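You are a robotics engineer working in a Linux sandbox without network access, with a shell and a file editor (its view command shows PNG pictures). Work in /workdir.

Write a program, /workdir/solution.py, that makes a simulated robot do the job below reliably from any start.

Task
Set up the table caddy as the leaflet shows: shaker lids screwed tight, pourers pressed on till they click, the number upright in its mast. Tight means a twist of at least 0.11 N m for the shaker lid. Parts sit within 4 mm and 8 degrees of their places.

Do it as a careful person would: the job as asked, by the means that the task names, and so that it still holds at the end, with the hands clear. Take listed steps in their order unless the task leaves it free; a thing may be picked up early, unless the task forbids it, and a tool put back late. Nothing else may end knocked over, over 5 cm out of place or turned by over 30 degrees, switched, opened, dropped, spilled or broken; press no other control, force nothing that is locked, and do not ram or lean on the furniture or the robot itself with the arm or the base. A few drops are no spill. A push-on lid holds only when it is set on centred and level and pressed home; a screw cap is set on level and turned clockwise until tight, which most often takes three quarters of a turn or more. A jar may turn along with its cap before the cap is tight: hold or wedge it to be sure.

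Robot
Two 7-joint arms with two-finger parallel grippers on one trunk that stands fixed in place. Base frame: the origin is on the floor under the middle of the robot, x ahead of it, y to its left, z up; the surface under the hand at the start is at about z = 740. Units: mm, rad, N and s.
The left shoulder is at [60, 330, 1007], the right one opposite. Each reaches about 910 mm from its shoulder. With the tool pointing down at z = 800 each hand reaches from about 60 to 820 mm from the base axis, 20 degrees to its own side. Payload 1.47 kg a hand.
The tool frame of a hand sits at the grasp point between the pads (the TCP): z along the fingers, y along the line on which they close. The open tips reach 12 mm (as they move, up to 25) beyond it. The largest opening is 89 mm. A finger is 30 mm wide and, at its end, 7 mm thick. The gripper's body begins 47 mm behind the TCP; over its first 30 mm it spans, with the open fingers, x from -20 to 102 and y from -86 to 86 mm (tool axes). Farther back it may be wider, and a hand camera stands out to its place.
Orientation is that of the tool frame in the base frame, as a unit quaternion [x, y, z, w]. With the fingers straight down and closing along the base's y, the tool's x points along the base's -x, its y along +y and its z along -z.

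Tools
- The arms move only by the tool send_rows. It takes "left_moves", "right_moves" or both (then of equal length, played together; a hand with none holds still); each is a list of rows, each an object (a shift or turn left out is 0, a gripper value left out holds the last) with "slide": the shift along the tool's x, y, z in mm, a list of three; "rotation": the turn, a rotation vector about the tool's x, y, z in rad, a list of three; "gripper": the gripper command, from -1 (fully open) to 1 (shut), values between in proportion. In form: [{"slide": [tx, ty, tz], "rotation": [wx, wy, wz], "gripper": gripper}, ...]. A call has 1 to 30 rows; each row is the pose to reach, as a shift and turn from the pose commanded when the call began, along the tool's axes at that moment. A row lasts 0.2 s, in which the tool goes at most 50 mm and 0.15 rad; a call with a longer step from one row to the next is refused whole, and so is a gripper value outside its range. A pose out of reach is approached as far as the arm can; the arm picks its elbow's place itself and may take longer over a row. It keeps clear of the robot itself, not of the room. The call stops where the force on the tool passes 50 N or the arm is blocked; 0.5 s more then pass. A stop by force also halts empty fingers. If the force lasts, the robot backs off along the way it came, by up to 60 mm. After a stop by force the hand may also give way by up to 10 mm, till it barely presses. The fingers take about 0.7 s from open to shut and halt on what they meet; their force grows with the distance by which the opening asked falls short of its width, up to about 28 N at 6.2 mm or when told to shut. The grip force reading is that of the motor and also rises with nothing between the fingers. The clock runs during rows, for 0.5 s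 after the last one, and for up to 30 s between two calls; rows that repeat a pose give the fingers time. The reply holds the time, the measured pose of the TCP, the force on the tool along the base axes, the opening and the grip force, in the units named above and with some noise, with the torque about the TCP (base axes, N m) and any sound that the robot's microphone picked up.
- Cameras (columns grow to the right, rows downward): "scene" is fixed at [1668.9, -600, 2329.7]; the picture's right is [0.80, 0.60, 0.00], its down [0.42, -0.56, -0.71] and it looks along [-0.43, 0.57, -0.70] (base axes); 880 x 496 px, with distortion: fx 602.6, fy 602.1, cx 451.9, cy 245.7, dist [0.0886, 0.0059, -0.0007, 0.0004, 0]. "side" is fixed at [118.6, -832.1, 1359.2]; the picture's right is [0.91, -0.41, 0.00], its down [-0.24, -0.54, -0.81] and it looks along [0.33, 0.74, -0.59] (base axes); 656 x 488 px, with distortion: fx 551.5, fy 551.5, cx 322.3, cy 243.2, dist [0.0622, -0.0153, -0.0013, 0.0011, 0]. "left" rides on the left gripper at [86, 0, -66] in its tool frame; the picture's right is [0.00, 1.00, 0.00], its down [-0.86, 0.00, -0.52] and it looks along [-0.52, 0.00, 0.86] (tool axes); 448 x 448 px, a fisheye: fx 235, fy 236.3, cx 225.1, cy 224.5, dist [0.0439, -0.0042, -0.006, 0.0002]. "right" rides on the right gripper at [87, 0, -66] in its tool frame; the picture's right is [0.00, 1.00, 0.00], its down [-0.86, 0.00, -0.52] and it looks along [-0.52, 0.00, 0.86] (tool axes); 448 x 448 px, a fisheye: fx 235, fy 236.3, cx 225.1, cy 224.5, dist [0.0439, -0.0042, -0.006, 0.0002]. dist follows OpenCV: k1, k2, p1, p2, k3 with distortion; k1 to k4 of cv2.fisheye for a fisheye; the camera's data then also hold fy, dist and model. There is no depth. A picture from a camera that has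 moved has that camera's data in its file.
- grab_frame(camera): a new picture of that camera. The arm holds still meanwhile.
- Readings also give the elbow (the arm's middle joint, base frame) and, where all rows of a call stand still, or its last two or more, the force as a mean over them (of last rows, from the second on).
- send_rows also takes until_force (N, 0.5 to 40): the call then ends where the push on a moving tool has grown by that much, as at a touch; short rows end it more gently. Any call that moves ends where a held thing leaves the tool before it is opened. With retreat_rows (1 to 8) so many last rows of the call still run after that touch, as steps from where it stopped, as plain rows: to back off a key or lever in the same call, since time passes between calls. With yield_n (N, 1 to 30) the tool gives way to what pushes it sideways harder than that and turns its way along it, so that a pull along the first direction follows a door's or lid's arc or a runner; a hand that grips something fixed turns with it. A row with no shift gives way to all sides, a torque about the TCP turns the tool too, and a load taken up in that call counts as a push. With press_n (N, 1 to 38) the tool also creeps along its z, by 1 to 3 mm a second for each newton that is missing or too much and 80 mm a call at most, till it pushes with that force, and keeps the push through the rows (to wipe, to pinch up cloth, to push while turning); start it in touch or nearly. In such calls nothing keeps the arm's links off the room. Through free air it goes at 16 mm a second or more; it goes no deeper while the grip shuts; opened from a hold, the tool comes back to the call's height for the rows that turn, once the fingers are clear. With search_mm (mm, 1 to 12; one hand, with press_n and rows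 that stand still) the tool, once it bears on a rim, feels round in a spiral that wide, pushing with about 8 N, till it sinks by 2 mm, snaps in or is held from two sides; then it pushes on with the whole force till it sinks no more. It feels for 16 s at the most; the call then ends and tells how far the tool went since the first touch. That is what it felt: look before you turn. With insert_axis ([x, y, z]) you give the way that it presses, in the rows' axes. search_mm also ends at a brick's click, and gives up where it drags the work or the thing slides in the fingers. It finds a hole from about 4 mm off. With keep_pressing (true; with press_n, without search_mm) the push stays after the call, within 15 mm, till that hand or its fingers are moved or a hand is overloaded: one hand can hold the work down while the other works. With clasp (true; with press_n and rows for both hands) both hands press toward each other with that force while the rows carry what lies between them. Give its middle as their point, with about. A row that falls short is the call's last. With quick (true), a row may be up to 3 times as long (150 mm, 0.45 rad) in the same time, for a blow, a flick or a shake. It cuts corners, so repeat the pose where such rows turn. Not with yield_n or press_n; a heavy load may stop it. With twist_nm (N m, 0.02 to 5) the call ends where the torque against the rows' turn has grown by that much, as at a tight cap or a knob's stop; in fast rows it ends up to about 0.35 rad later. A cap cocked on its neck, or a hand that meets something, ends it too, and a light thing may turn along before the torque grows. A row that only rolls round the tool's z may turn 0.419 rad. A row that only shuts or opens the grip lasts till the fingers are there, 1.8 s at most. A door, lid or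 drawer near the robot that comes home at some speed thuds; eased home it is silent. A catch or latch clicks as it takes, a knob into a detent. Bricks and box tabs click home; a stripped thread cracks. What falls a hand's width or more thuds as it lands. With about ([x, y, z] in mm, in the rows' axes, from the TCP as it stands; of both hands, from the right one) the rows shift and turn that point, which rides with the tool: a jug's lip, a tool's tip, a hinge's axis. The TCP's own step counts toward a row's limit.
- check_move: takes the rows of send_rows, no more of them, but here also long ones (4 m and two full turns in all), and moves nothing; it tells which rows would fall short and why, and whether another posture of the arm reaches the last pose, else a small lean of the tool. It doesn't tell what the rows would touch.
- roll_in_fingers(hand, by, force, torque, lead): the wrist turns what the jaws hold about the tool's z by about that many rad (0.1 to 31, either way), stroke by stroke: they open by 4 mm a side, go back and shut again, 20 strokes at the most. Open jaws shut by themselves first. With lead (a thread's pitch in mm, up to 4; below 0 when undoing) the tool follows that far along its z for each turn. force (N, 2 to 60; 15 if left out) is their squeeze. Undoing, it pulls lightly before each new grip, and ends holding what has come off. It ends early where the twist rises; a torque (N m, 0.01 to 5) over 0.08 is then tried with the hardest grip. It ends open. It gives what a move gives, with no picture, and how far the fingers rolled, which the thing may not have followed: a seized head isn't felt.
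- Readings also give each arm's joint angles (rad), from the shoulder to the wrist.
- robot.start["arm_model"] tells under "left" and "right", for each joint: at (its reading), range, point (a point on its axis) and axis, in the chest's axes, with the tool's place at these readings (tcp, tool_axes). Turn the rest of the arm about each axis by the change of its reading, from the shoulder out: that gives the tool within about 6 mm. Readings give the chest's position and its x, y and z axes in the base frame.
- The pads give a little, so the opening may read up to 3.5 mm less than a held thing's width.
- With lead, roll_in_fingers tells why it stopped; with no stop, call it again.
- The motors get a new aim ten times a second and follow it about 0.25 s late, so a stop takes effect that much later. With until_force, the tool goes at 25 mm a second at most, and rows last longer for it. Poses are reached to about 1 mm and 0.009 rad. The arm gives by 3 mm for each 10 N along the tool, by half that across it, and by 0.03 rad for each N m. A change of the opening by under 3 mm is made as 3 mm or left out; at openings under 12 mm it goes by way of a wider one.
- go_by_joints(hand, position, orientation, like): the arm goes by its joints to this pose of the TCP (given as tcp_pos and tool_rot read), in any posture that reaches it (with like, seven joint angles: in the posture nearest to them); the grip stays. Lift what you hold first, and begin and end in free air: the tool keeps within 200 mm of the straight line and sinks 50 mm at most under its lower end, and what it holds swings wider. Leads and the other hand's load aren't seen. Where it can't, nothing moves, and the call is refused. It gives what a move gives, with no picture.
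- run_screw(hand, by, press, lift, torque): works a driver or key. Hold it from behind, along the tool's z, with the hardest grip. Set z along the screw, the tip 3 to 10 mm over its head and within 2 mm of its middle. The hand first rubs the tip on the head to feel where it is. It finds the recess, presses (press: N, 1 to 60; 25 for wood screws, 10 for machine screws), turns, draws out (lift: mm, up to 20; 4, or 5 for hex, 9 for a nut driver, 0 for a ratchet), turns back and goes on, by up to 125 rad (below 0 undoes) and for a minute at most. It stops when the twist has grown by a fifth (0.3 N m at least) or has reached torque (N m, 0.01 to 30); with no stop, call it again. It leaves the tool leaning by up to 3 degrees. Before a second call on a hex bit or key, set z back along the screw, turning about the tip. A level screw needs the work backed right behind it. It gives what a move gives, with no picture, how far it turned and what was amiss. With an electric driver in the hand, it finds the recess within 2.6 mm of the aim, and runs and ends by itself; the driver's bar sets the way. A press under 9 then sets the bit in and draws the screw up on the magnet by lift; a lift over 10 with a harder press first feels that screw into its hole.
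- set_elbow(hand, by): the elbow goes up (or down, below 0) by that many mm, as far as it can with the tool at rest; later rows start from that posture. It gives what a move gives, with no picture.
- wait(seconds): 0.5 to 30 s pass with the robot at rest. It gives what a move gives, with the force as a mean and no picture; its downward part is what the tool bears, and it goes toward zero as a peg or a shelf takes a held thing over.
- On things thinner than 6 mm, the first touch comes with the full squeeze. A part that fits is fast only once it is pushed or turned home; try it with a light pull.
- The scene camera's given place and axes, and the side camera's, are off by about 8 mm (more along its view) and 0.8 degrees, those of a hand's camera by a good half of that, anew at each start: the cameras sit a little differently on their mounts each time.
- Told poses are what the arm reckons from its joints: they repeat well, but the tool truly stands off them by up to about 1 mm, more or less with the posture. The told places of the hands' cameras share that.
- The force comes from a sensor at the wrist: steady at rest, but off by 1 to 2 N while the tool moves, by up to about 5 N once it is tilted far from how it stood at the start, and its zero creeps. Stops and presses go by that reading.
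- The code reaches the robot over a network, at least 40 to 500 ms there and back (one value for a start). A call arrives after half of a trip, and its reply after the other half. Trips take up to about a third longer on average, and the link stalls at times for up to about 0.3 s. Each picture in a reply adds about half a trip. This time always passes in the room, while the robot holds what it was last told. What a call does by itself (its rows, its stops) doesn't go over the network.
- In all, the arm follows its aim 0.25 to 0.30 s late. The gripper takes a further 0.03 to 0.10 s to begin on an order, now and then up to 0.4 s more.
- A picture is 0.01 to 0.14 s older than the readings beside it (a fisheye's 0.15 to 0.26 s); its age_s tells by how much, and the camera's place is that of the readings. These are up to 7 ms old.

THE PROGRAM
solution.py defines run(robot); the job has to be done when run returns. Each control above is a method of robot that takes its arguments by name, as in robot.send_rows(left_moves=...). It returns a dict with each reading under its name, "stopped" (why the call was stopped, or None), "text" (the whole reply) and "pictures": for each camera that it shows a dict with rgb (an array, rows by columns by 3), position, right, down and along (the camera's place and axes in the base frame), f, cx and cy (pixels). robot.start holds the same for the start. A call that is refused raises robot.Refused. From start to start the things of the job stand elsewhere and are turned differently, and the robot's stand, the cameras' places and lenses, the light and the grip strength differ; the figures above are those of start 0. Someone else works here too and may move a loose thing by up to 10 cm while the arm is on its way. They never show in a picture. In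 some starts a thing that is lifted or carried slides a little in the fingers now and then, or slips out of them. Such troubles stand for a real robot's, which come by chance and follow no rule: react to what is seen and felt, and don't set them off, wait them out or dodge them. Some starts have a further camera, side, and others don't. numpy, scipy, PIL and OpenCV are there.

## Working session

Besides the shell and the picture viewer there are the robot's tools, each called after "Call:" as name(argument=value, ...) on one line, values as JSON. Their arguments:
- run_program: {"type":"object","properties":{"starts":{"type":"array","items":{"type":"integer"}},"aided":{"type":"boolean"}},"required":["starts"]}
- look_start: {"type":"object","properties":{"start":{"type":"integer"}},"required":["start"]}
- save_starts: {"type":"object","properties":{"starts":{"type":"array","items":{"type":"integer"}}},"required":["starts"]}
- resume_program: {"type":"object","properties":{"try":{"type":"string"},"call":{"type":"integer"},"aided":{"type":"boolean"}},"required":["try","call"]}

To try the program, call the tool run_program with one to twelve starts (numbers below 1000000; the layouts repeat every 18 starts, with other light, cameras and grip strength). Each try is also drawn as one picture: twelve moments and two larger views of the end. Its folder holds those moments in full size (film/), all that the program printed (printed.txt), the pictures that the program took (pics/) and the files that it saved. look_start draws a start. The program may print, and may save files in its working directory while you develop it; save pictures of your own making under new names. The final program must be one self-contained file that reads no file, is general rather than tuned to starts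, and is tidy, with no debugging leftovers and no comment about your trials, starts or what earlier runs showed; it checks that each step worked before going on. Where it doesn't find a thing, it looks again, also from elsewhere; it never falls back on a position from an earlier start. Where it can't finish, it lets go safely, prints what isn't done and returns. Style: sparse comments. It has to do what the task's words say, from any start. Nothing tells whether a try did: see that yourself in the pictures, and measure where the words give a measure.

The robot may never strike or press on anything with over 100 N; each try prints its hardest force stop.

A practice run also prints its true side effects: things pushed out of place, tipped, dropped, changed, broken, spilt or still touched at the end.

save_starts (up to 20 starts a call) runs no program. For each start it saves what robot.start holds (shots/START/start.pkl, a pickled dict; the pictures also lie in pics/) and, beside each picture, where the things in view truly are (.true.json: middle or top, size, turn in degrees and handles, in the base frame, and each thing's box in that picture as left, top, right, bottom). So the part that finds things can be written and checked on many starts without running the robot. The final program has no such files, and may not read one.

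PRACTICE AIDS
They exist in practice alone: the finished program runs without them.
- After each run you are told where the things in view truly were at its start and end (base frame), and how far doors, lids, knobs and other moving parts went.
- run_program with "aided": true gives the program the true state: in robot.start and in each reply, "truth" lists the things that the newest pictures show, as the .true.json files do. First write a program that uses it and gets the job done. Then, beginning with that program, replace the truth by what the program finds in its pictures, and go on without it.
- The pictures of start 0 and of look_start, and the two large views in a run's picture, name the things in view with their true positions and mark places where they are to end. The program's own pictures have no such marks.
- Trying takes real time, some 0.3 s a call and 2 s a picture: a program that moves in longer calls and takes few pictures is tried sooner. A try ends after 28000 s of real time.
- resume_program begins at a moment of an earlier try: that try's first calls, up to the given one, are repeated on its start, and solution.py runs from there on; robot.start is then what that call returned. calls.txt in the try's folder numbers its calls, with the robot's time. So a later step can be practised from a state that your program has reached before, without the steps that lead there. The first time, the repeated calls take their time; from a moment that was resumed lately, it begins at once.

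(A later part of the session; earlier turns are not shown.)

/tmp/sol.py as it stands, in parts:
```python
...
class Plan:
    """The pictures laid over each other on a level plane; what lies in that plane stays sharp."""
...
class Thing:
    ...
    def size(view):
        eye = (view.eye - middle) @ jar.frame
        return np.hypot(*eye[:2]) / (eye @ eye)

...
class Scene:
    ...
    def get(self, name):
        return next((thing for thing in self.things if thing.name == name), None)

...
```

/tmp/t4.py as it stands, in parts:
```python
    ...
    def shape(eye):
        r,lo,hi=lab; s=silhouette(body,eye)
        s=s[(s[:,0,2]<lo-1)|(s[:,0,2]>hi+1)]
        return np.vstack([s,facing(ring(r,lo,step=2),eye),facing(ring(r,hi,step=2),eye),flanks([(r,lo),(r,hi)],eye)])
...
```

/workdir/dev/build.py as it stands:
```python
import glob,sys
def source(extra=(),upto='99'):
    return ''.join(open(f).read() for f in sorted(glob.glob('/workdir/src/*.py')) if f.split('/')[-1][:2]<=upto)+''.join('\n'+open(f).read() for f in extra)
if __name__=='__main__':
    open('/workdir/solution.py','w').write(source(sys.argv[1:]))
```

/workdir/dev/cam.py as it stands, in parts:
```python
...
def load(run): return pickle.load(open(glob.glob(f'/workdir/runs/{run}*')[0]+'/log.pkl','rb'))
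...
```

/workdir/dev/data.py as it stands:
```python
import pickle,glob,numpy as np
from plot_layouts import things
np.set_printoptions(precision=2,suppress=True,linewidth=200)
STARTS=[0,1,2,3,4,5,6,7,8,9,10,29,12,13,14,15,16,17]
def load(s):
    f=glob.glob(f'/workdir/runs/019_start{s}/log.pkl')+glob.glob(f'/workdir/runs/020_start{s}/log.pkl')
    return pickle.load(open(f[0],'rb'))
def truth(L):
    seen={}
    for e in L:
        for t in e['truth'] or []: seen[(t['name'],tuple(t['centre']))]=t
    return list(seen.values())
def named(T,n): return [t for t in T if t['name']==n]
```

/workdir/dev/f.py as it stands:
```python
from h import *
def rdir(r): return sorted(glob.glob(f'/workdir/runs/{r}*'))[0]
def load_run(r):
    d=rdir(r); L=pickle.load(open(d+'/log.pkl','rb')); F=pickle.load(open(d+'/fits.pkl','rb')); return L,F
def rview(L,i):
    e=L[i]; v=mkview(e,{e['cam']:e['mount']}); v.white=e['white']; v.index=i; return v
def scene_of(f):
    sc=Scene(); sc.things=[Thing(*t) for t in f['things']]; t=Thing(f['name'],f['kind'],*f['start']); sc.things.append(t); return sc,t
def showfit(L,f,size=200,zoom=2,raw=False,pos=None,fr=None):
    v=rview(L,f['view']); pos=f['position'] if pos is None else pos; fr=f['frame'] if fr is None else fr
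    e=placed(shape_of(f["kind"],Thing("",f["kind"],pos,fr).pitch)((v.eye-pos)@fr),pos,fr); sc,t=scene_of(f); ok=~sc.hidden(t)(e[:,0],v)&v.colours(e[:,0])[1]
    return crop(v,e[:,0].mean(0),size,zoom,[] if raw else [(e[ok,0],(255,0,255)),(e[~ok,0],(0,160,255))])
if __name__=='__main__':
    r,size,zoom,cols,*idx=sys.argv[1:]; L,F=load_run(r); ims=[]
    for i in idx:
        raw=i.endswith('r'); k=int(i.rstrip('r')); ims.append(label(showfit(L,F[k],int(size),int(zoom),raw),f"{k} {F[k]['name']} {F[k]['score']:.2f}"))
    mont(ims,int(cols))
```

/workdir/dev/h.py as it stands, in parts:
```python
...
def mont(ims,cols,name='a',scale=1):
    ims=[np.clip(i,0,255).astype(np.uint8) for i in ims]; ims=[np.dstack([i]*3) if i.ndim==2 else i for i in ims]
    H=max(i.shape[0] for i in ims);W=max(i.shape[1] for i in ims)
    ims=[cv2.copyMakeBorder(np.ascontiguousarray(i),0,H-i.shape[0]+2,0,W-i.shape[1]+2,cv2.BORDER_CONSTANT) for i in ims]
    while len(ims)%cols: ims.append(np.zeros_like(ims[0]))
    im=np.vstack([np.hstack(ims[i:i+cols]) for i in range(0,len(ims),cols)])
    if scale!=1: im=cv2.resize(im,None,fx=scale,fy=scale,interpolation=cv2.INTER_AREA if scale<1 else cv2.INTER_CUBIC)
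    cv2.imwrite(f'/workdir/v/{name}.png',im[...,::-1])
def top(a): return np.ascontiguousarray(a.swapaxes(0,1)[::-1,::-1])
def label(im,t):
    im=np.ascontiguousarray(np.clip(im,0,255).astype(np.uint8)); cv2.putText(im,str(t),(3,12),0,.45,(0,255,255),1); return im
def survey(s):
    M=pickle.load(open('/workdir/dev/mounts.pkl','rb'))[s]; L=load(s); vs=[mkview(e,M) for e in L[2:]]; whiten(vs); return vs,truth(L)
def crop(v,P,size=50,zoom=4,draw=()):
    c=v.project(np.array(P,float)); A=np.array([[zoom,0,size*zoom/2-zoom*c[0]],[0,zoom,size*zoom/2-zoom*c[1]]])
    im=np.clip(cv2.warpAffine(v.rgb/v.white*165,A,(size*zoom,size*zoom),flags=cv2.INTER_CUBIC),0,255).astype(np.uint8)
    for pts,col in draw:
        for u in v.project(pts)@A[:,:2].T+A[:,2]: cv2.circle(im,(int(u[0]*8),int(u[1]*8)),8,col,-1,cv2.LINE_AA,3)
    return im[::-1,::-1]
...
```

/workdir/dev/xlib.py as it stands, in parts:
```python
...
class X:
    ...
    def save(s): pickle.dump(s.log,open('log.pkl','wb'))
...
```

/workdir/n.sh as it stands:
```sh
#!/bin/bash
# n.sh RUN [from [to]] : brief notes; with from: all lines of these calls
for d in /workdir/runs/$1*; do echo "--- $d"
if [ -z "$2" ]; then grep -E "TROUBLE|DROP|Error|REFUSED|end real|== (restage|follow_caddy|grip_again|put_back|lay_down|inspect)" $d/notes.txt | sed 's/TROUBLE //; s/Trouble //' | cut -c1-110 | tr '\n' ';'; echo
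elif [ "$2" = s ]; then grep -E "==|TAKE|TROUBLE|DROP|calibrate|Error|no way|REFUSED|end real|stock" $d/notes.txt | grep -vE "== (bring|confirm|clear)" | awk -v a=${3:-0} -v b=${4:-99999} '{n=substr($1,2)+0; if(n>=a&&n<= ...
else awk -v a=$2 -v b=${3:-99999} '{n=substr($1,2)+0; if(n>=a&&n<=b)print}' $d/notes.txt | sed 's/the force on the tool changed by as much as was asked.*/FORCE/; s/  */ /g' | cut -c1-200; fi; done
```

View /workdir/v/a.png

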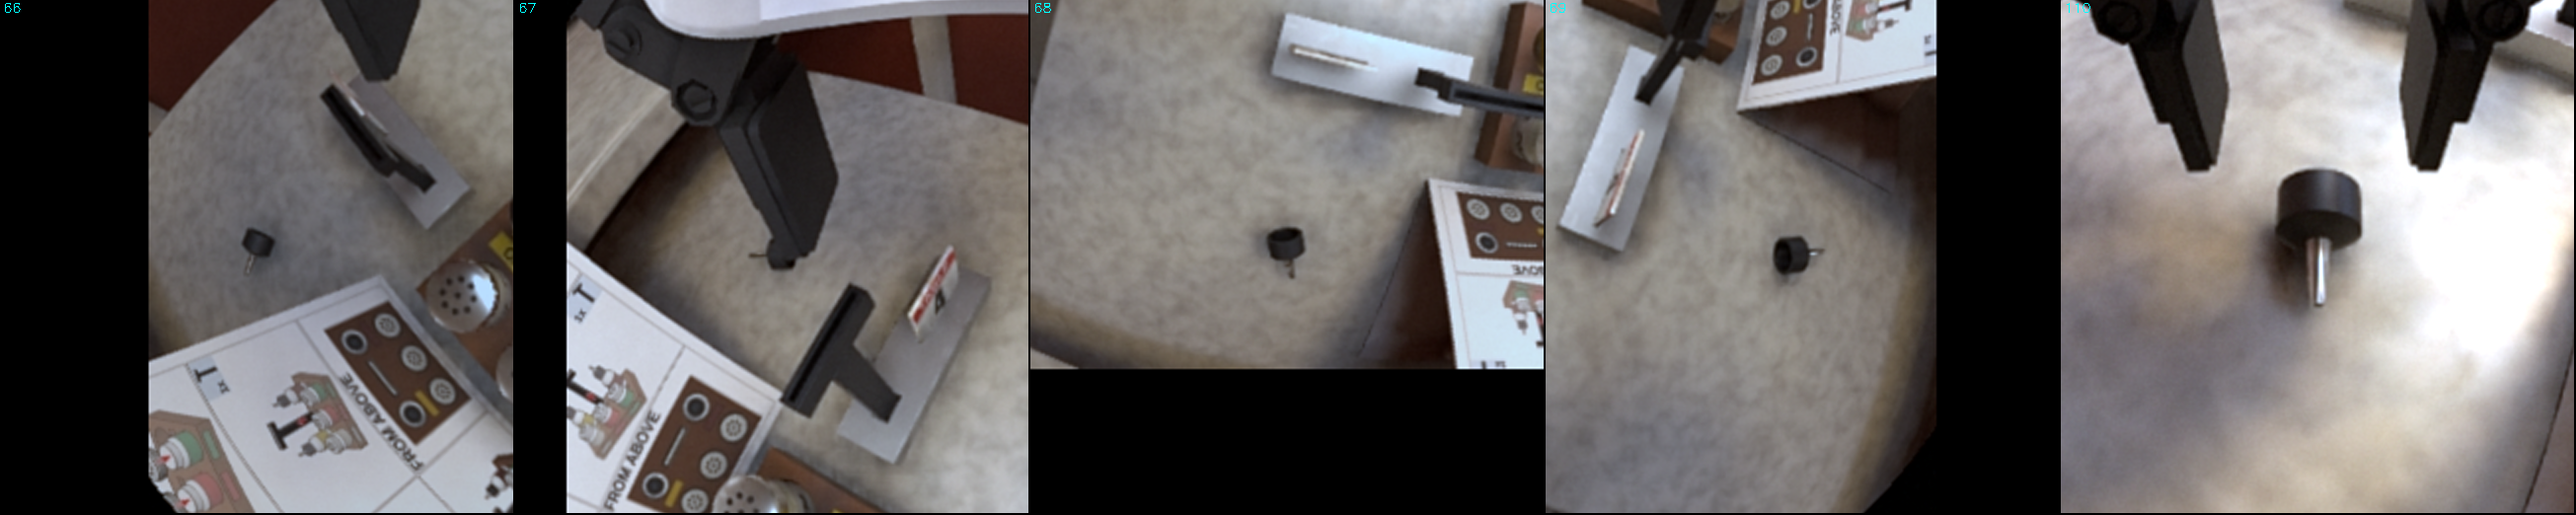

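```bash
cd /workdir/dev; python3 - <<'E'
from f import *
from PIL import Image
L,F=load_run('035_start39')
a=Image.open('/workdir/runs/035_start39/film/10_1185s.png'); print(a.size)
b=Image.open('/workdir/runs/035_start39/pics/000_side.png'); print(b.size)
W=Image.new('RGB',(1900,1000))
W.paste(a.crop((330,100,700,496)).resize((740,792),Image.LANCZOS) if a.size[0]==880 else a,(0,0)); W.paste(b,(760,0))
for k,i in enumerate((66,68,110)):
    W.paste(Image.fromarray(L[i]['pic']['rgb']).resize((380,380)),(760+380*k,500))
W.save('/workdir/v/a.png')
E
```

```text
(640, 400)
(656, 488)
```

View /workdir/v/a.png

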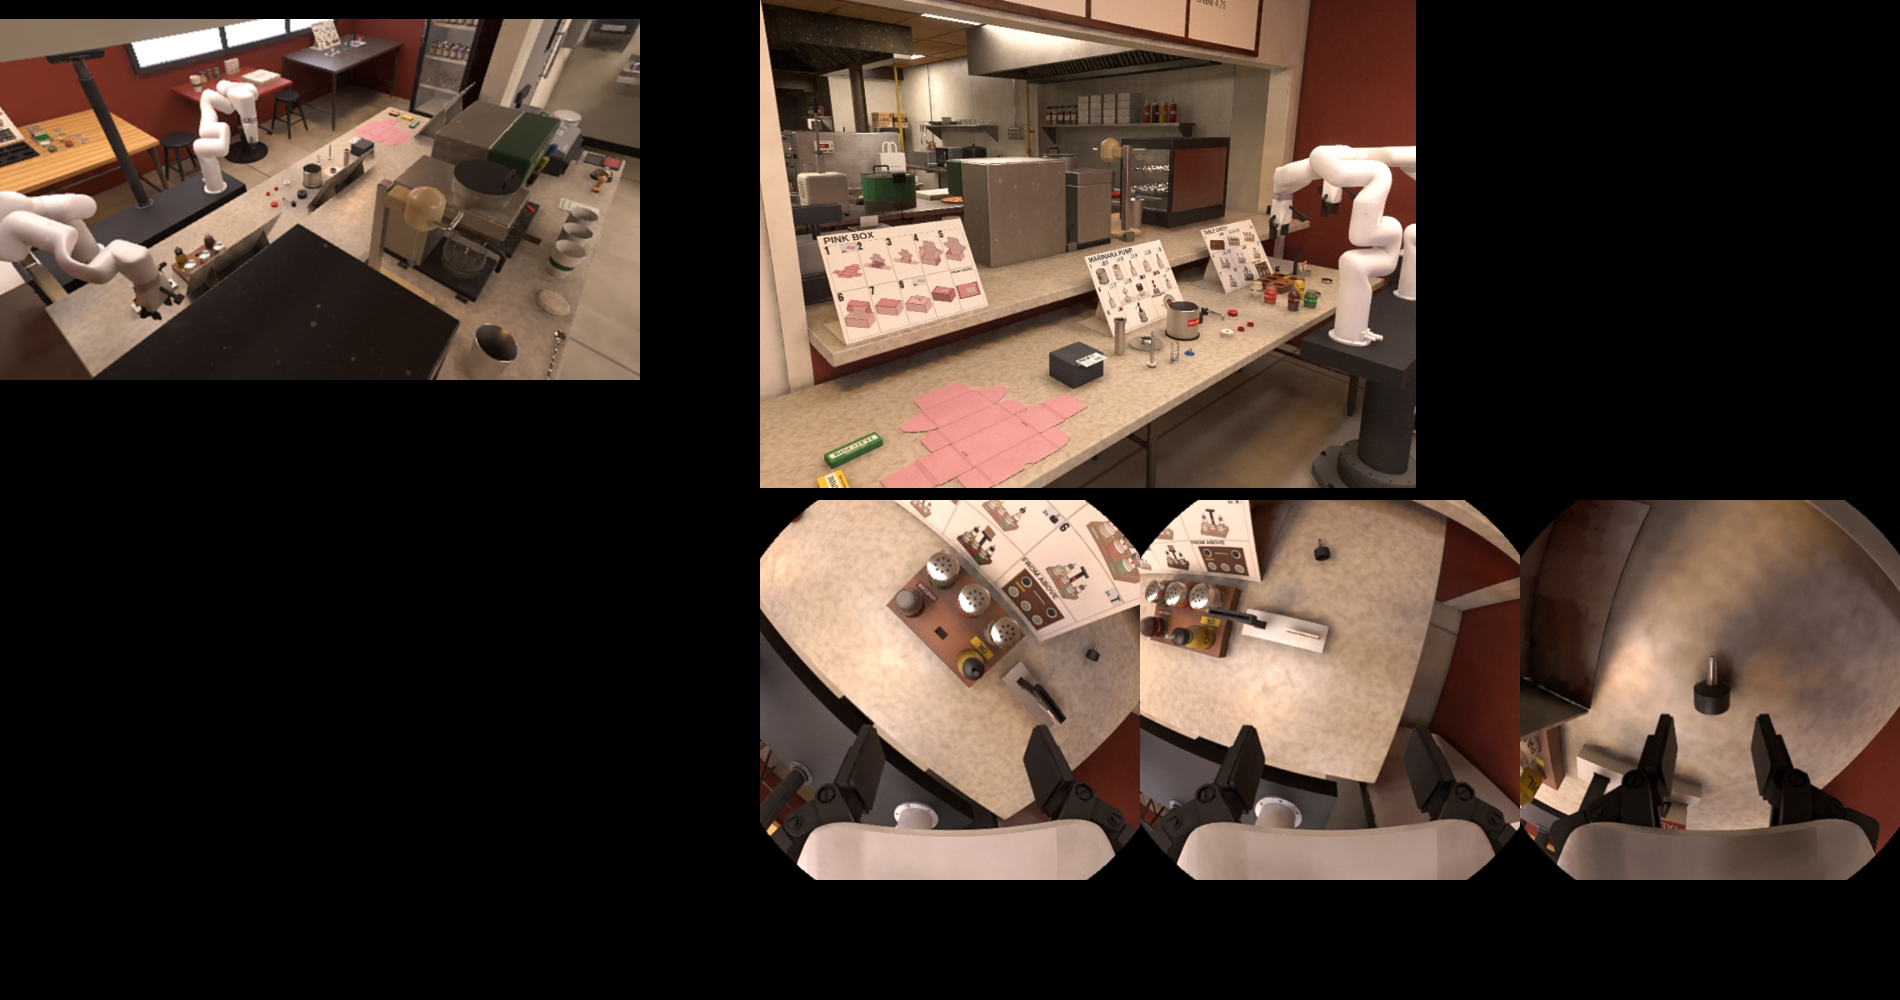

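```bash
cd /workdir/dev; cat h.py | head -60; python3 - <<'E'
from h import *
import json
for s in range(18):
    fs=glob.glob(f'/workdir/shots/{s}/pics/*.true.json'); T={}
    for f in fs:
        d=json.load(open(f)); d=d if isinstance(d,list) else d.get('things',d)
        for t in d: T.setdefault(t['name'],t)
    if s==0: print(list(T), T['caddy leaflet'])
    k=lambda t:t.get('centre') or t.get('middle') or t.get('top')
    print(s,[ (n[:6],np.round(k(T[n])[:2]).tolist()) for n in ('caddy leaflet','guide bush','table caddy') if n in T], T['caddy leaflet'].get('yaw',T['caddy leaflet'].get('turn')))
E
```

```text
import sys,time,pickle,glob
sys.path.insert(0,'/workdir/dev')
from build import source
from data import *
open('/tmp/sol.py','w').write(source()); sys.path.insert(0,'/tmp')
from sol import *
import sol
def mkview(e,mount=None):
    h=e['cam']; s=e['state']
    v=View(e['pic'],np.array(s[h+'_tcp_pos'],float),Rotation.from_quat(s[h+'_tool_rot']).as_matrix(),s[h+'_grip_width'],np.zeros(6) if mount is None else mount[h]); v.hand=h; v.tag=e['tag']; v.truth=e.get('truth')
    return v
def rload(r): return pickle.load(open(glob.glob(f'/workdir/runs/{r}*')[0]+'/log.pkl','rb'))
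def whiten(vs):
    for h in('left','right'):
        g=[v for v in vs if v.hand==h]
        if not g: continue
        c=np.vstack([v.counter_colours() for v in g]); tint=np.median(c/c.mean(1,keepdims=True),0)
        for v in g: v.balance(tint)
def mont(ims,cols,name='a',scale=1):
    ims=[np.clip(i,0,255).astype(np.uint8) for i in ims]; ims=[np.dstack([i]*3) if i.ndim==2 else i for i in ims]
    H=max(i.shape[0] for i in ims);W=max(i.shape[1] for i in ims)
    ims=[cv2.copyMakeBorder(np.ascontiguousarray(i),0,H-i.shape[0]+2,0,W-i.shape[1]+2,cv2.BORDER_CONSTANT) for i in ims]
    while len(ims)%cols: ims.append(np.zeros_like(ims[0]))
    im=np.vstack([np.hstack(ims[i:i+cols]) for i in range(0,len(ims),cols)])
    if scale!=1: im=cv2.resize(im,None,fx=scale,fy=scale,interpolation=cv2.INTER_AREA if scale<1 else cv2.INTER_CUBIC)
    cv2.imwrite(f'/workdir/v/{name}.png',im[...,::-1])
def top(a): return np.ascontiguousarray(a.swapaxes(0,1)[::-1,::-1])
def label(im,t):
    im=np.ascontiguousarray(np.clip(im,0,255).astype(np.uint8)); cv2.putText(im,str(t),(3,12),0,.45,(0,255,255),1); return im
def survey(s):
    M=pickle.load(open('/workdir/dev/mounts.pkl','rb'))[s]; L=load(s); vs=[mkview(e,M) for e in L[2:]]; whiten(vs); return vs,truth(L)
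def crop(v,P,size=50,zoom=4,draw=()):
    c=v.project(np.array(P,float)); A=np.array([[zoom,0,size*zoom/2-zoom*c[0]],[0,zoom,size*zoom/2-zoom*c[1]]])
    im=np.clip(cv2.warpAffine(v.rgb/v.white*165,A,(size*zoom,size*zoom),flags=cv2.INTER_CUBIC),0,255).astype(np.uint8)
    for pts,col in draw:
        for u in v.project(pts)@A[:,:2].T+A[:,2]: cv2.circle(im,(int(u[0]*8),int(u[1]*8)),8,col,-1,cv2.LINE_AA,3)
    return im[::-1,::-1]
def gn(views,outline,p,scale,wi=(4,3,2,2,1.5,1.5,1.5,1.5),damp=.3):
    p=np.array(p,float); scale=np.array(scale,float)
    for w in wi:
        J=[];O=[];Wt=[]
        for v in views:
            e,seen=outline(p,v); t=Trace(v,e,7); o,wt=t.nearest(w); wt=wt*seen
            J.append(np.stack([((v.project(outline(p+d,v)[0][:,0])-t.at)*t.normal).sum(1)*100 for d in np.diag(scale/100)],1)); O.append(o); Wt.append(wt)
        J=np.vstack(J);O=np.hstack(O);Wt=np.hstack(Wt); p+=scale*np.linalg.solve(J.T*Wt@J+damp*np.eye(len(p)),J.T*Wt@O)
    return p,np.sqrt((Wt*O**2).sum()/Wt.sum())
def views0(r,idx):
    M=pickle.load(open('/workdir/dev/mounts_ba.pkl','rb'))[0]; L=rload(r); vs=[mkview(L[i],M) for i in idx]
    for v in vs: v.balance(np.float32([174,148,119.5] if v.hand=='left' else [151,124,100]))
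    return vs
def shown(v,o,P,size=130,zoom=3):
    e,seen=o; return crop(v,P,size,zoom,[(e[seen,0],(255,0,255))])
def rg(r,z,n,whole,pos,eye,c=(0,0),F=np.eye(3)):
    a=np.linspace(0,2*PI,n,endpoint=False); e=np.stack([np.array([*c,z])+r*heading(a),heading(a+PI/2)],1); f=facing(e,(eye-pos)@F); return placed(e,pos,F),(f if whole>0 else ~f if whole<0 else f|True)
cat=lambda parts:(np.vstack([a for a,b in parts]),np.hstack([b for a,b in parts]))
def drawn(v,shape,pos,F,size=130,zoom=3,c=None):
    e=placed(shape((v.eye-pos)@F),pos,F); return crop(v,e[:,0].mean(0) if c is None else c,size,zoom,[(e[:,0],(255,0,255))])
['table caddy', 'cheese shaker', 'chili shaker', 'herb shaker', 'oil cruet', 'vinegar cruet', 'number mast', 'table number card', 'shaker lid', 'pourer', 'caddy leaflet', 'number holder'] {'name': 'caddy leaflet', 'centre': [692.0, 30.0, 873.0], 'size': [420.0, 193.0, 265.0], 'yaw': -88.0, 'tilt': 0, 'foot_top_z': [740.0, 1005.0], 'box': [322, 57, 519, 260]}
0 [('caddy ', [692.0, 30.0]), ('table ', [349.0, -108.0])] -88.0Traceback (most recent call last):
  File "<stdin>", line 10, in <module>
KeyError: 'caddy leaflet'
```

```bash
cd /workdir/dev; cat > /tmp/shelf.py <<'E'
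from h import *
SC=pickle.load(open('scenes.pkl','rb'))
ims=[]
for s in STARTS:
    vs,T=survey(s); lf=[t for t in SC[s%18] if t[0]=='leaflet'][0]; cad=[t for t in SC[s%18] if t[0]=='caddy'][0]
    col=[t['centre'] for v in vs for t in v.truth or [] if t['name']=='portion collar']
    print(s%18,np.round(lf[2][:2]),round(np.degrees(np.arctan2(lf[3][1,0],lf[3][0,0])),1),np.round(cad[2][:2]),min(col,key=lambda c:c[1]) if col else None)
    if s%18 in (0,1,3,6):
      for z in (740,875):
        p=Plan(vs,z,(150,-800),(1150,600),3.0); w=p.weights[...,None]; im=(p.colours*w).sum(0)/(w.sum(0)+1e-3)*150
        im=np.ascontiguousarray(im)
        for k in range(0,400,50): im[::6,int((lf[2][0]+k-150)/3)%im.shape[1]]=(255,0,255)
        ims.append(label(top(im),f'{s%18} z{z}'))
mont(ims,4)
E
PYTHONPATH=.:$PYTHONPATH python3 /tmp/shelf.py
```

```text
0 [599.  26.] -88.1 [ 349. -108.] [340.0, 480.0, 746.0]
1 [806.  19.] -89.9 [630. -37.] [540.0, 480.0, 746.0]
2 [812.  -0.] -89.5 [580.  45.] [540.0, 480.0, 746.0]
3 [592.  19.] -90.9 [497. -48.] [340.0, 480.0, 746.0]
4 [584.  58.] -88.0 [419. -41.] [340.0, 480.0, 746.0]
5 [685. -11.] -89.6 [529. -34.] [440.0, 480.0, 746.0]
6 [759.  44.] -88.8 [641. -27.] [490.0, 480.0, 746.0]
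7 [808.  31.] -90.1 [555.  10.] [540.0, 480.0, 746.0]
8 [811.  13.] -91.4 [643.  14.] [540.0, 480.0, 746.0]
9 [800.  -6.] -85.4 [673. -41.] [540.0, 480.0, 746.0]
10 [750.  24.] -90.4 [514. -77.] [490.0, 480.0, 746.0]
11 [832. 117.] -92.8 [691. -72.] [590.0, 480.0, 746.0]
12 [694. -92.] -88.1 [ 581. -135.] [440.0, 380.0, 746.0]
13 [784.  14.] -84.9 [669. 116.] [540.0, 480.0, 746.0]
14 [802.  -4.] -91.6 [660. -38.] [540.0, 480.0, 746.0]
15 [572.  67.] -91.6 [455. -55.] [340.0, 480.0, 746.0]
16 [702. -52.] -87.4 [ 525. -142.] [440.0, 380.0, 746.0]
17 [795.   2.] -91.4 [652. -30.] [540.0, 430.0, 746.0]
```

View /workdir/v/a.png

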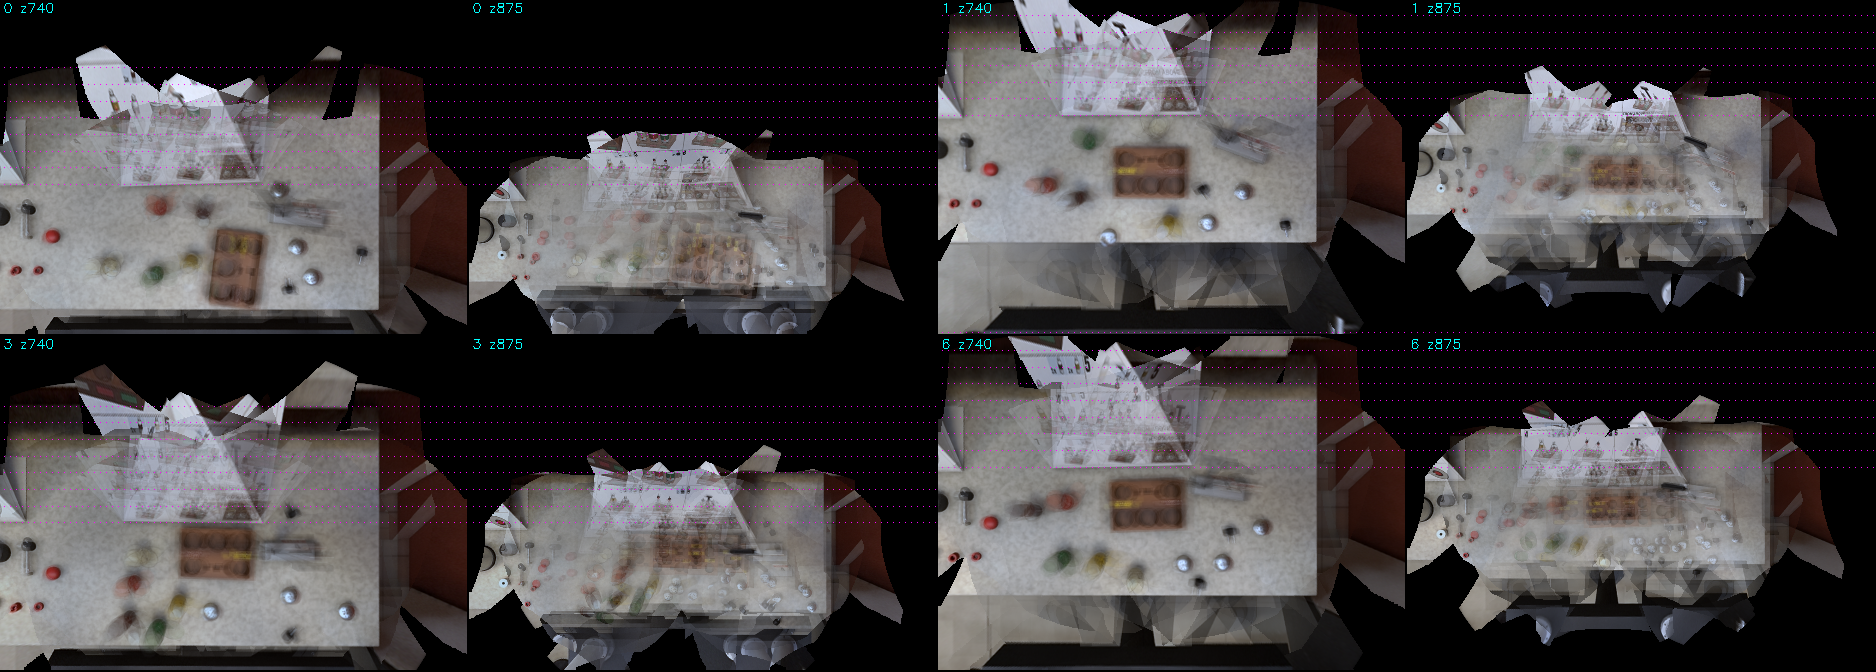

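```bash
cd /workdir && ./n.sh 035_start37 571 620 | grep -vE "caddy v|look|== bring" | cut -c1-150 | head -40; ./n.sh 035_start41 395 442 | grep -vE "caddy v|look|== bring" | cut -c1-150 | head -40;
```

```text
--- /workdir/runs/035_start37
[571 1236s] > r 6 [ 563.6 -331.1 817.5] -99.8 -10.0 F [-0.2, 0.2, -0.3] Tz -0.01 w 43.6 j67 [0.724, 1.415] 
[572 1236s] TAKE pourer right cost 1.6 yaw 260 lean 48 set -90
[573 1238s] > r 1 {'g': -0.1} [ 563.5 -331.1 817.4] -99.8 -10.0 F [-0.1, 0.1, -0.3] Tz -0.01 w 48.4 j67 [0.724, 1.415] 
[575 1240s] > r 3 [ 562.8 -330.9 829.4] -99.8 -10.0 F [0.1, 0.3, -0.2] Tz -0.01 w 48.4 j67 [0.75, 1.431] 
[576 1243s] > r 10 [ 565.9 -319.8 831.6] -100.1 47.7 F [2.4, 0.7, 0.0] Tz -0.25 w 48.4 j67 [1.241, 2.293] 
[577 1245s] > r 5 {'until_force': 12} [ 566.2 -319.9 819.1] -100.1 47.7 F [2.2, 0.8, 0.4] Tz -0.22 w 48.4 j67 [1.22, 2.304] 
[578 1245s] fit 244 pourer v 75 (12, 12, 0, 0, 0, 12) score 0.54 seen 0.98 d [11.5 -0.2 0. ] err [-0.3 3.7 4. ] tilt 90.0/115
[578 1245s] fit 245 pourer v 75 (2.5, 2.5, 2.5, 0, 0, 2.0) score 0.52 seen 0.98 d [11.4 -0.2 1.2] err [-0.3 3.6 5.2] tilt 90.0/115
[579 1248s] > r 3 [ 567.2 -309.4 807.7] -97.3 47.6 F [2.2, 0.8, 0.4] Tz -0.25 w 48.4 j67 [1.182, 2.311] 
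[580 1251s] > r 10 {'until_force': 8} [ 567.7 -309. 769.2] -97.3 47.6 F [2.1, 0.7, 0.4] Tz -0.22 w 48.4 j67 [1.122, 2.344] 
[581 1251s] fit 246 pourer v 76 (5, 5, 0, 0, 0, 12) score 0.52 seen 0.95 d [0.1 0.4 0. ] err [0.3 3.5 4. ] tilt 90.0/115
[581 1251s] fit 247 pourer v 76 (2.5, 2.5, 2.5, 0, 0, 2.0) score 0.54 seen 0.95 d [-0. 0.4 1.4] err [0.3 3.4 5.4] tilt 90.0/115
[582 1253s] > r 1 {'g': 1} [ 567.7 -309. 769.3] -97.3 47.6 F [2.2, 0.7, 0.5] Tz -0.24 w 30.0 j67 [1.122, 2.344] 
[583 1255s] > r 5 [ 567.4 -308.4 797.2] -97.3 47.6 F [2.4, 0.9, -0.1] Tz -0.25 w 30.0 j67 [1.166, 2.32] 
[585 1258s] > r 3 [ 566.9 -308.5 809.5] -97.3 47.6 F [2.4, 0.6, 0.2] Tz -0.25 w 30.0 j67 [1.185, 2.309] 
[586 1262s] > r 15 [ 665.2 -117.5 922.9] -90.2 -42.5 F [-1.3, -0.2, 0.3] Tz -0.13 w 30.0 j67 [1.082, 1.29] 
[587 1265s] > r 10 {'until_force': 12} [ 665.3 -117.1 886.1] -90.2 -42.5 F [-1.2, -0.1, 0.2] Tz -0.13 w 30.0 j67 [1.026, 1.237] 
[588 1265s] HELD 249 pourer v 77 0.49 0.49 0.38 0.43 0.32 0.34 d [0. 0. 0.3] err [-0.7 -3.8 4. ] tilt 0.1/25
[588 1265s] fit 262 vinegar v 77 (5, 5, 0, 0, 0, 0) score 0.60 seen 1.00 d [-0.8 -0.6 0. ] err [-0.6 -0. 0.5] tilt 0.0/0
[588 1265s] fit 263 vinegar v 77 (2.5, 2.5, 2.5, 0, 0, 0.0) score 0.60 seen 1.00 d [-0.2 -0.6 0.5] err [-0.6 -0.6 1. ] tilt 0.0/0
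[589 1268s] > r 3 [ 664.2 -118.1 886.4] -90.2 -42.5 F [-1.2, -0.1, 0.0] Tz -0.12 w 30.0 j67 [1.026, 1.234] 
[590 1270s] > r 17 {'until_force': 4} [ 663.7 -117.8 876.1] -90.0 -42.7 F [-1.3, 0.0, 0.0] Tz -0.15 w 30.0 j67 [1.009, 1.211] FORCE
[591 1288s] > r 3 {'press_n': 6, 'search_mm': 4} [ 664.1 -118.1 876. ] -90.8 -43.1 F [-2.0, 0.0, 5.9] Tz -0.1 w 30.0 j67 [0.998, 1.208] {'the right to
[592 1290s] > r 4 [ 664. -119.2 880.4] -89.2 -41.9 F [-1.1, -0.2, -0.4] Tz -0.12 w 30.0 j67 [1.037, 1.232] 
[594 1292s] > r 4 [ 663.5 -120.3 916.7] -88.8 -41.5 F [-1.2, 0.0, -0.1] Tz -0.12 w 29.6 j67 [1.1, 1.286] 
[595 1294s] > r 3 [ 663.7 -119. 916.8] -89.3 -42.0 F [-1.2, -0.2, -0.3] Tz -0.13 w 29.6 j67 [1.091, 1.285] 
[596 1297s] > r 9 {'until_force': 12} [ 663.7 -119.1 880.2] -89.3 -42.0 F [-1.2, -0.2, -0.4] Tz -0.13 w 29.6 j67 [1.037, 1.232] 
[597 1297s] HELD 265 pourer v 78 0.49 0.59 0.30 0.36 0.25 0.35 d [0. 0. 0.2] err [-0.4 -3.8 4.2] tilt 0.4/26
[597 1297s] fit 278 vinegar v 78 (5, 5, 0, 0, 0, 0) score 0.60 seen 1.00 d [-1. 0.3 0. ] err [-0.5 0.6 0.5] tilt 0.0/0
[597 1297s] fit 279 vinegar v 78 (2.5, 2.5, 2.5, 0, 0, 0.0) score 0.63 seen 1.00 d [-0.1 0.3 0.6] err [-0.5 -0.3 1.1] tilt 0.0/0
[598 1300s] > r 3 [ 665.1 -117.1 885.7] -90.3 -42.0 F [-1.3, -0.2, -0.2] Tz -0.14 w 29.6 j67 [1.026, 1.25] 
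[599 1303s] > r 16 {'until_force': 4} [ 665.5 -117.1 876.4] -90.3 -42.0 F [-1.1, -0.6, 0.6] Tz -0.12 w 29.6 j67 [1.014, 1.237] FORCE
[600 1320s] > r 3 {'press_n': 6, 'search_mm': 4} [ 665.1 -117.3 876.3] -90.9 -42.2 F [-0.3, -0.5, 5.9] Tz -0.13 w 29.6 j67 [0.993, 1.23] {'the right t
[601 1322s] > r 4 [ 662.7 -117.8 879.5] -89.5 -42.3 F [-1.4, -0.3, -0.1] Tz -0.14 w 29.6 j67 [1.028, 1.227] 
[603 1325s] > r 4 [ 661.4 -117.9 916.4] -89.0 -42.4 F [-1.3, -0.1, 0.1] Tz -0.15 w 29.6 j67 [1.089, 1.278] 
[604 1327s] > r 3 [ 664. -117.7 916.2] -89.5 -42.4 F [-1.2, -0.1, -0.3] Tz -0.14 w 29.6 j67 [1.084, 1.285] 
[605 1330s] > r 9 {'until_force': 12} [ 663.3 -117.8 880. ] -89.5 -42.4 F [-1.2, -0.3, -0.2] Tz -0.12 w 29.6 j67 [1.03, 1.229] 
[606 1330s] HELD 281 pourer v 79 0.55 0.56 0.35 0.40 0.25 0.33 d [ 0. 0. -0.4] err [ 0.2 -3.5 3.7] tilt 0.2/25
[606 1330s] fit 294 vinegar v 79 (5, 5, 0, 0, 0, 0) score 0.60 seen 1.00 d [-0.6 0. 0. ] err [-0.3 0.2 0.5] tilt 0.0/0
--- /workdir/runs/035_start41
[395 783s] fit 197 pourer v 50 (12, 12, 0, 0, 0, 12) score 0.71 seen 1.00 d [ 0.5 -0.4 0. ] err [-1.1 0.2 0. ] tilt 90.0/90
[395 783s] fit 198 pourer v 50 (2.5, 2.5, 2.5, 0, 0, 2.0) score 0.75 seen 1.00 d [ 1.5 -0.4 0.8] err [-2.1 0.5 0.8] tilt 90.0/90
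[396 785s] > l 3 [ 436.6 -189.9 807.8] 161.1 -28.1 F [0.8, 0.7, -0.3] Tz -0.06 w 49.3 j67 [0.307, -2.288] 
[397 788s] > l 10 {'until_force': 8} [ 437. -190. 769.7] 161.1 -28.0 F [0.7, 0.5, -0.2] Tz -0.04 w 49.3 j67 [0.237, -2.262] 
[398 788s] fit 199 pourer v 51 (5, 5, 0, 0, 0, 12) score 0.65 seen 1.00 d [-1.2 -0.3 0. ] err [-0.9 0.3 0. ] tilt 90.0/90
[398 788s] fit 200 pourer v 51 (2.5, 2.5, 2.5, 0, 0, 2.0) score 0.74 seen 1.00 d [ 0. -0.2 0.7] err [-2.1 0.7 0.7] tilt 90.0/90
[399 790s] > l 1 {'g': 1} [ 437. -190. 769.8] 161.1 -28.1 F [0.8, 0.4, 0.1] Tz -0.04 w 30.1 j67 [0.237, -2.262] 
[400 792s] > l 5 [ 436.7 -189.9 797.6] 161.1 -28.0 F [0.5, 0.4, -0.3] Tz -0.04 w 30.1 j67 [0.288, -2.267] 
[402 794s] > l 3 [ 437. -189.7 825.7] 161.1 -28.0 F [0.5, 0.6, -0.4] Tz -0.05 w 30.1 j67 [0.342, -2.304] 
[403 799s] > l 19 [468.2 23.5 916.1] -109.7 62.0 F [0.7, 0.9, -0.1] Tz -0.02 w 30.1 j67 [1.398, -2.372] 
[404 802s] > l 10 {'until_force': 12} [468. 23.2 880.1] -109.7 62.0 F [0.7, 1.2, -0.1] Tz 0.0 w 30.1 j67 [1.381, -2.443] 
[405 802s] HELD 202 pourer v 52 0.68 0.71 0.53 0.55 0.34 0.49 d [-0.8 -0.6 1.2] err [-1.2 1.3 1.9] tilt 0.1/0
[405 802s] fit 215 oil v 52 (5, 5, 0, 0, 0, 0) score 0.53 seen 0.42 d [ 1. -1. 0.] err [-0.9 -0.1 0.5] tilt 0.0/0
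[405 802s] fit 216 oil v 52 (2.5, 2.5, 2.5, 0, 0, 0.0) score 0.58 seen 0.42 d [ 1.3 -0.7 1.4] err [-0.5 0.2 1.9] tilt 0.0/0
[406 804s] > l 3 [469.1 22.1 878.8] -109.7 62.0 F [0.6, 1.0, -0.5] Tz -0.01 w 30.1 j67 [1.381, -2.443] 
[407 808s] > l 16 {'until_force': 4} [469.7 23. 856.3] -109.6 62.0 F [1.1, 1.1, 0.4] Tz -0.04 w 30.1 j67 [1.386, -2.491] FORCE
[408 825s] > l 3 {'press_n': 6, 'search_mm': 4} [471.4 25.2 856.2] -108.7 62.6 F [-6.0, 2.8, 8.1] Tz -0.08 w 30.1 j67 [1.372, -2.492] {'the left tool 
[409 827s] > l 5 [471.7 22.6 876.3] -109.3 61.4 F [0.6, 0.8, -0.3] Tz -0.01 w 30.1 j67 [1.36, -2.449] 
[411 830s] > l 4 [474. 22.9 912.8] -108.7 60.8 F [0.4, 1.0, -0.2] Tz 0.01 w 30.1 j67 [1.354, -2.367] 
[412 831s] > l 3 [471.8 22.8 912.4] -109.2 61.6 F [0.8, 1.2, -0.1] Tz -0.02 w 30.1 j67 [1.368, -2.377] 
[413 834s] > l 9 {'until_force': 12} [472. 22.7 876.2] -109.1 61.5 F [0.8, 1.0, 0.3] Tz -0.03 w 30.1 j67 [1.351, -2.452] 
[414 834s] HELD 218 pourer v 53 0.68 0.70 0.49 0.51 0.44 0.45 d [ 0.3 -0.6 0.3] err [-0.9 1.6 2.2] tilt 0.9/1
[414 834s] fit 231 oil v 53 (5, 5, 0, 0, 0, 0) score 0.61 seen 0.39 d [-1.4 0.7 0. ] err [-1.6 1. 0.5] tilt 0.0/0
[414 834s] fit 232 oil v 53 (2.5, 2.5, 2.5, 0, 0, 0.0) score 0.61 seen 0.37 d [-1.2 0.4 2.9] err [-1.5 0.6 3.4] tilt 0.0/0
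[415 836s] > l 3 [469.4 22.6 879. ] -110.3 61.6 F [0.8, 0.9, -0.1] Tz -0.03 w 30.1 j67 [1.377, -2.436] 
[416 840s] > l 16 {'until_force': 4} [470. 22.8 856.7] -110.3 61.7 F [0.6, 1.5, 0.8] Tz 0.01 w 30.1 j67 [1.367, -2.478] FORCE
[417 858s] > l 3 {'press_n': 6, 'search_mm': 4} [468.9 27.5 856.1] -112.4 62.1 F [1.8, -0.5, 5.8] Tz 0.02 w 30.1 j67 [1.388, -2.501] {'the left tool w
[418 860s] > l 5 [467.6 23.3 875. ] -109.9 61.6 F [0.6, 1.0, -0.3] Tz 0.0 w 30.1 j67 [1.358, -2.428] 
[420 862s] > l 4 [466.2 23.9 911.8] -109.9 61.2 F [0.6, 1.0, -0.2] Tz -0.01 w 30.1 j67 [1.367, -2.354] 
[421 863s] > l 3 [468.2 23.4 911.5] -110.0 61.6 F [0.9, 1.4, -0.1] Tz -0.02 w 30.1 j67 [1.375, -2.351] 
[422 866s] > l 9 {'until_force': 12} [467.3 23.2 875.3] -110.0 61.6 F [0.6, 1.4, 0.1] Tz 0.02 w 30.1 j67 [1.354, -2.424] 
[423 866s] HELD 234 pourer v 54 0.58 0.60 0.58 0.61 0.44 0.47 d [ 4.6 0.1 -8.4] err [-2.9 -2.3 -6. ] tilt 1.0/1
[423 866s] fit 247 oil v 54 (5, 5, 0, 0, 0, 0) score 0.57 seen 0.45 d [-2.4 0.5 0. ] err [-1.3 1.3 0.5] tilt 0.0/0
[423 866s] fit 248 oil v 54 (2.5, 2.5, 2.5, 0, 0, 0.0) score 0.56 seen 0.47 d [-2.5 0.4 -2.2] err [-1.5 1.3 -1.7] tilt 0.0/0
[425 869s] > l 4 [467.8 23.3 911.7] -109.9 61.7 F [0.7, 1.0, 0.0] Tz -0.02 w 30.1 j67 [1.361, -2.368] 
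[426 871s] > l 3 [469.1 28. 911.6] -110.0 61.6 F [0.5, 1.1, -0.2] Tz 0.01 w 30.1 j67 [1.37, -2.372] 
[427 873s] > l 7 {'until_force': 12} [469.2 28.2 887.4] -110.0 61.6 F [0.6, 1.3, 0.0] Tz 0.01 w 30.1 j67 [1.356, -2.419] 
[428 873s] HELD 250 pourer v 55 0.61 0.58 0.62 0.58 0.40 0.41 d [-0. -0. 0.2] err [-2.1 -2.2 -5.8] tilt 0.4/0
[428 873s] fit 263 oil v 55 (5, 5, 0, 0, 0, 0) score 0.55 seen 0.38 d [ 3.7 -0.4 0. ] err [1.1 0.2 0.5] tilt 0.0/0
```

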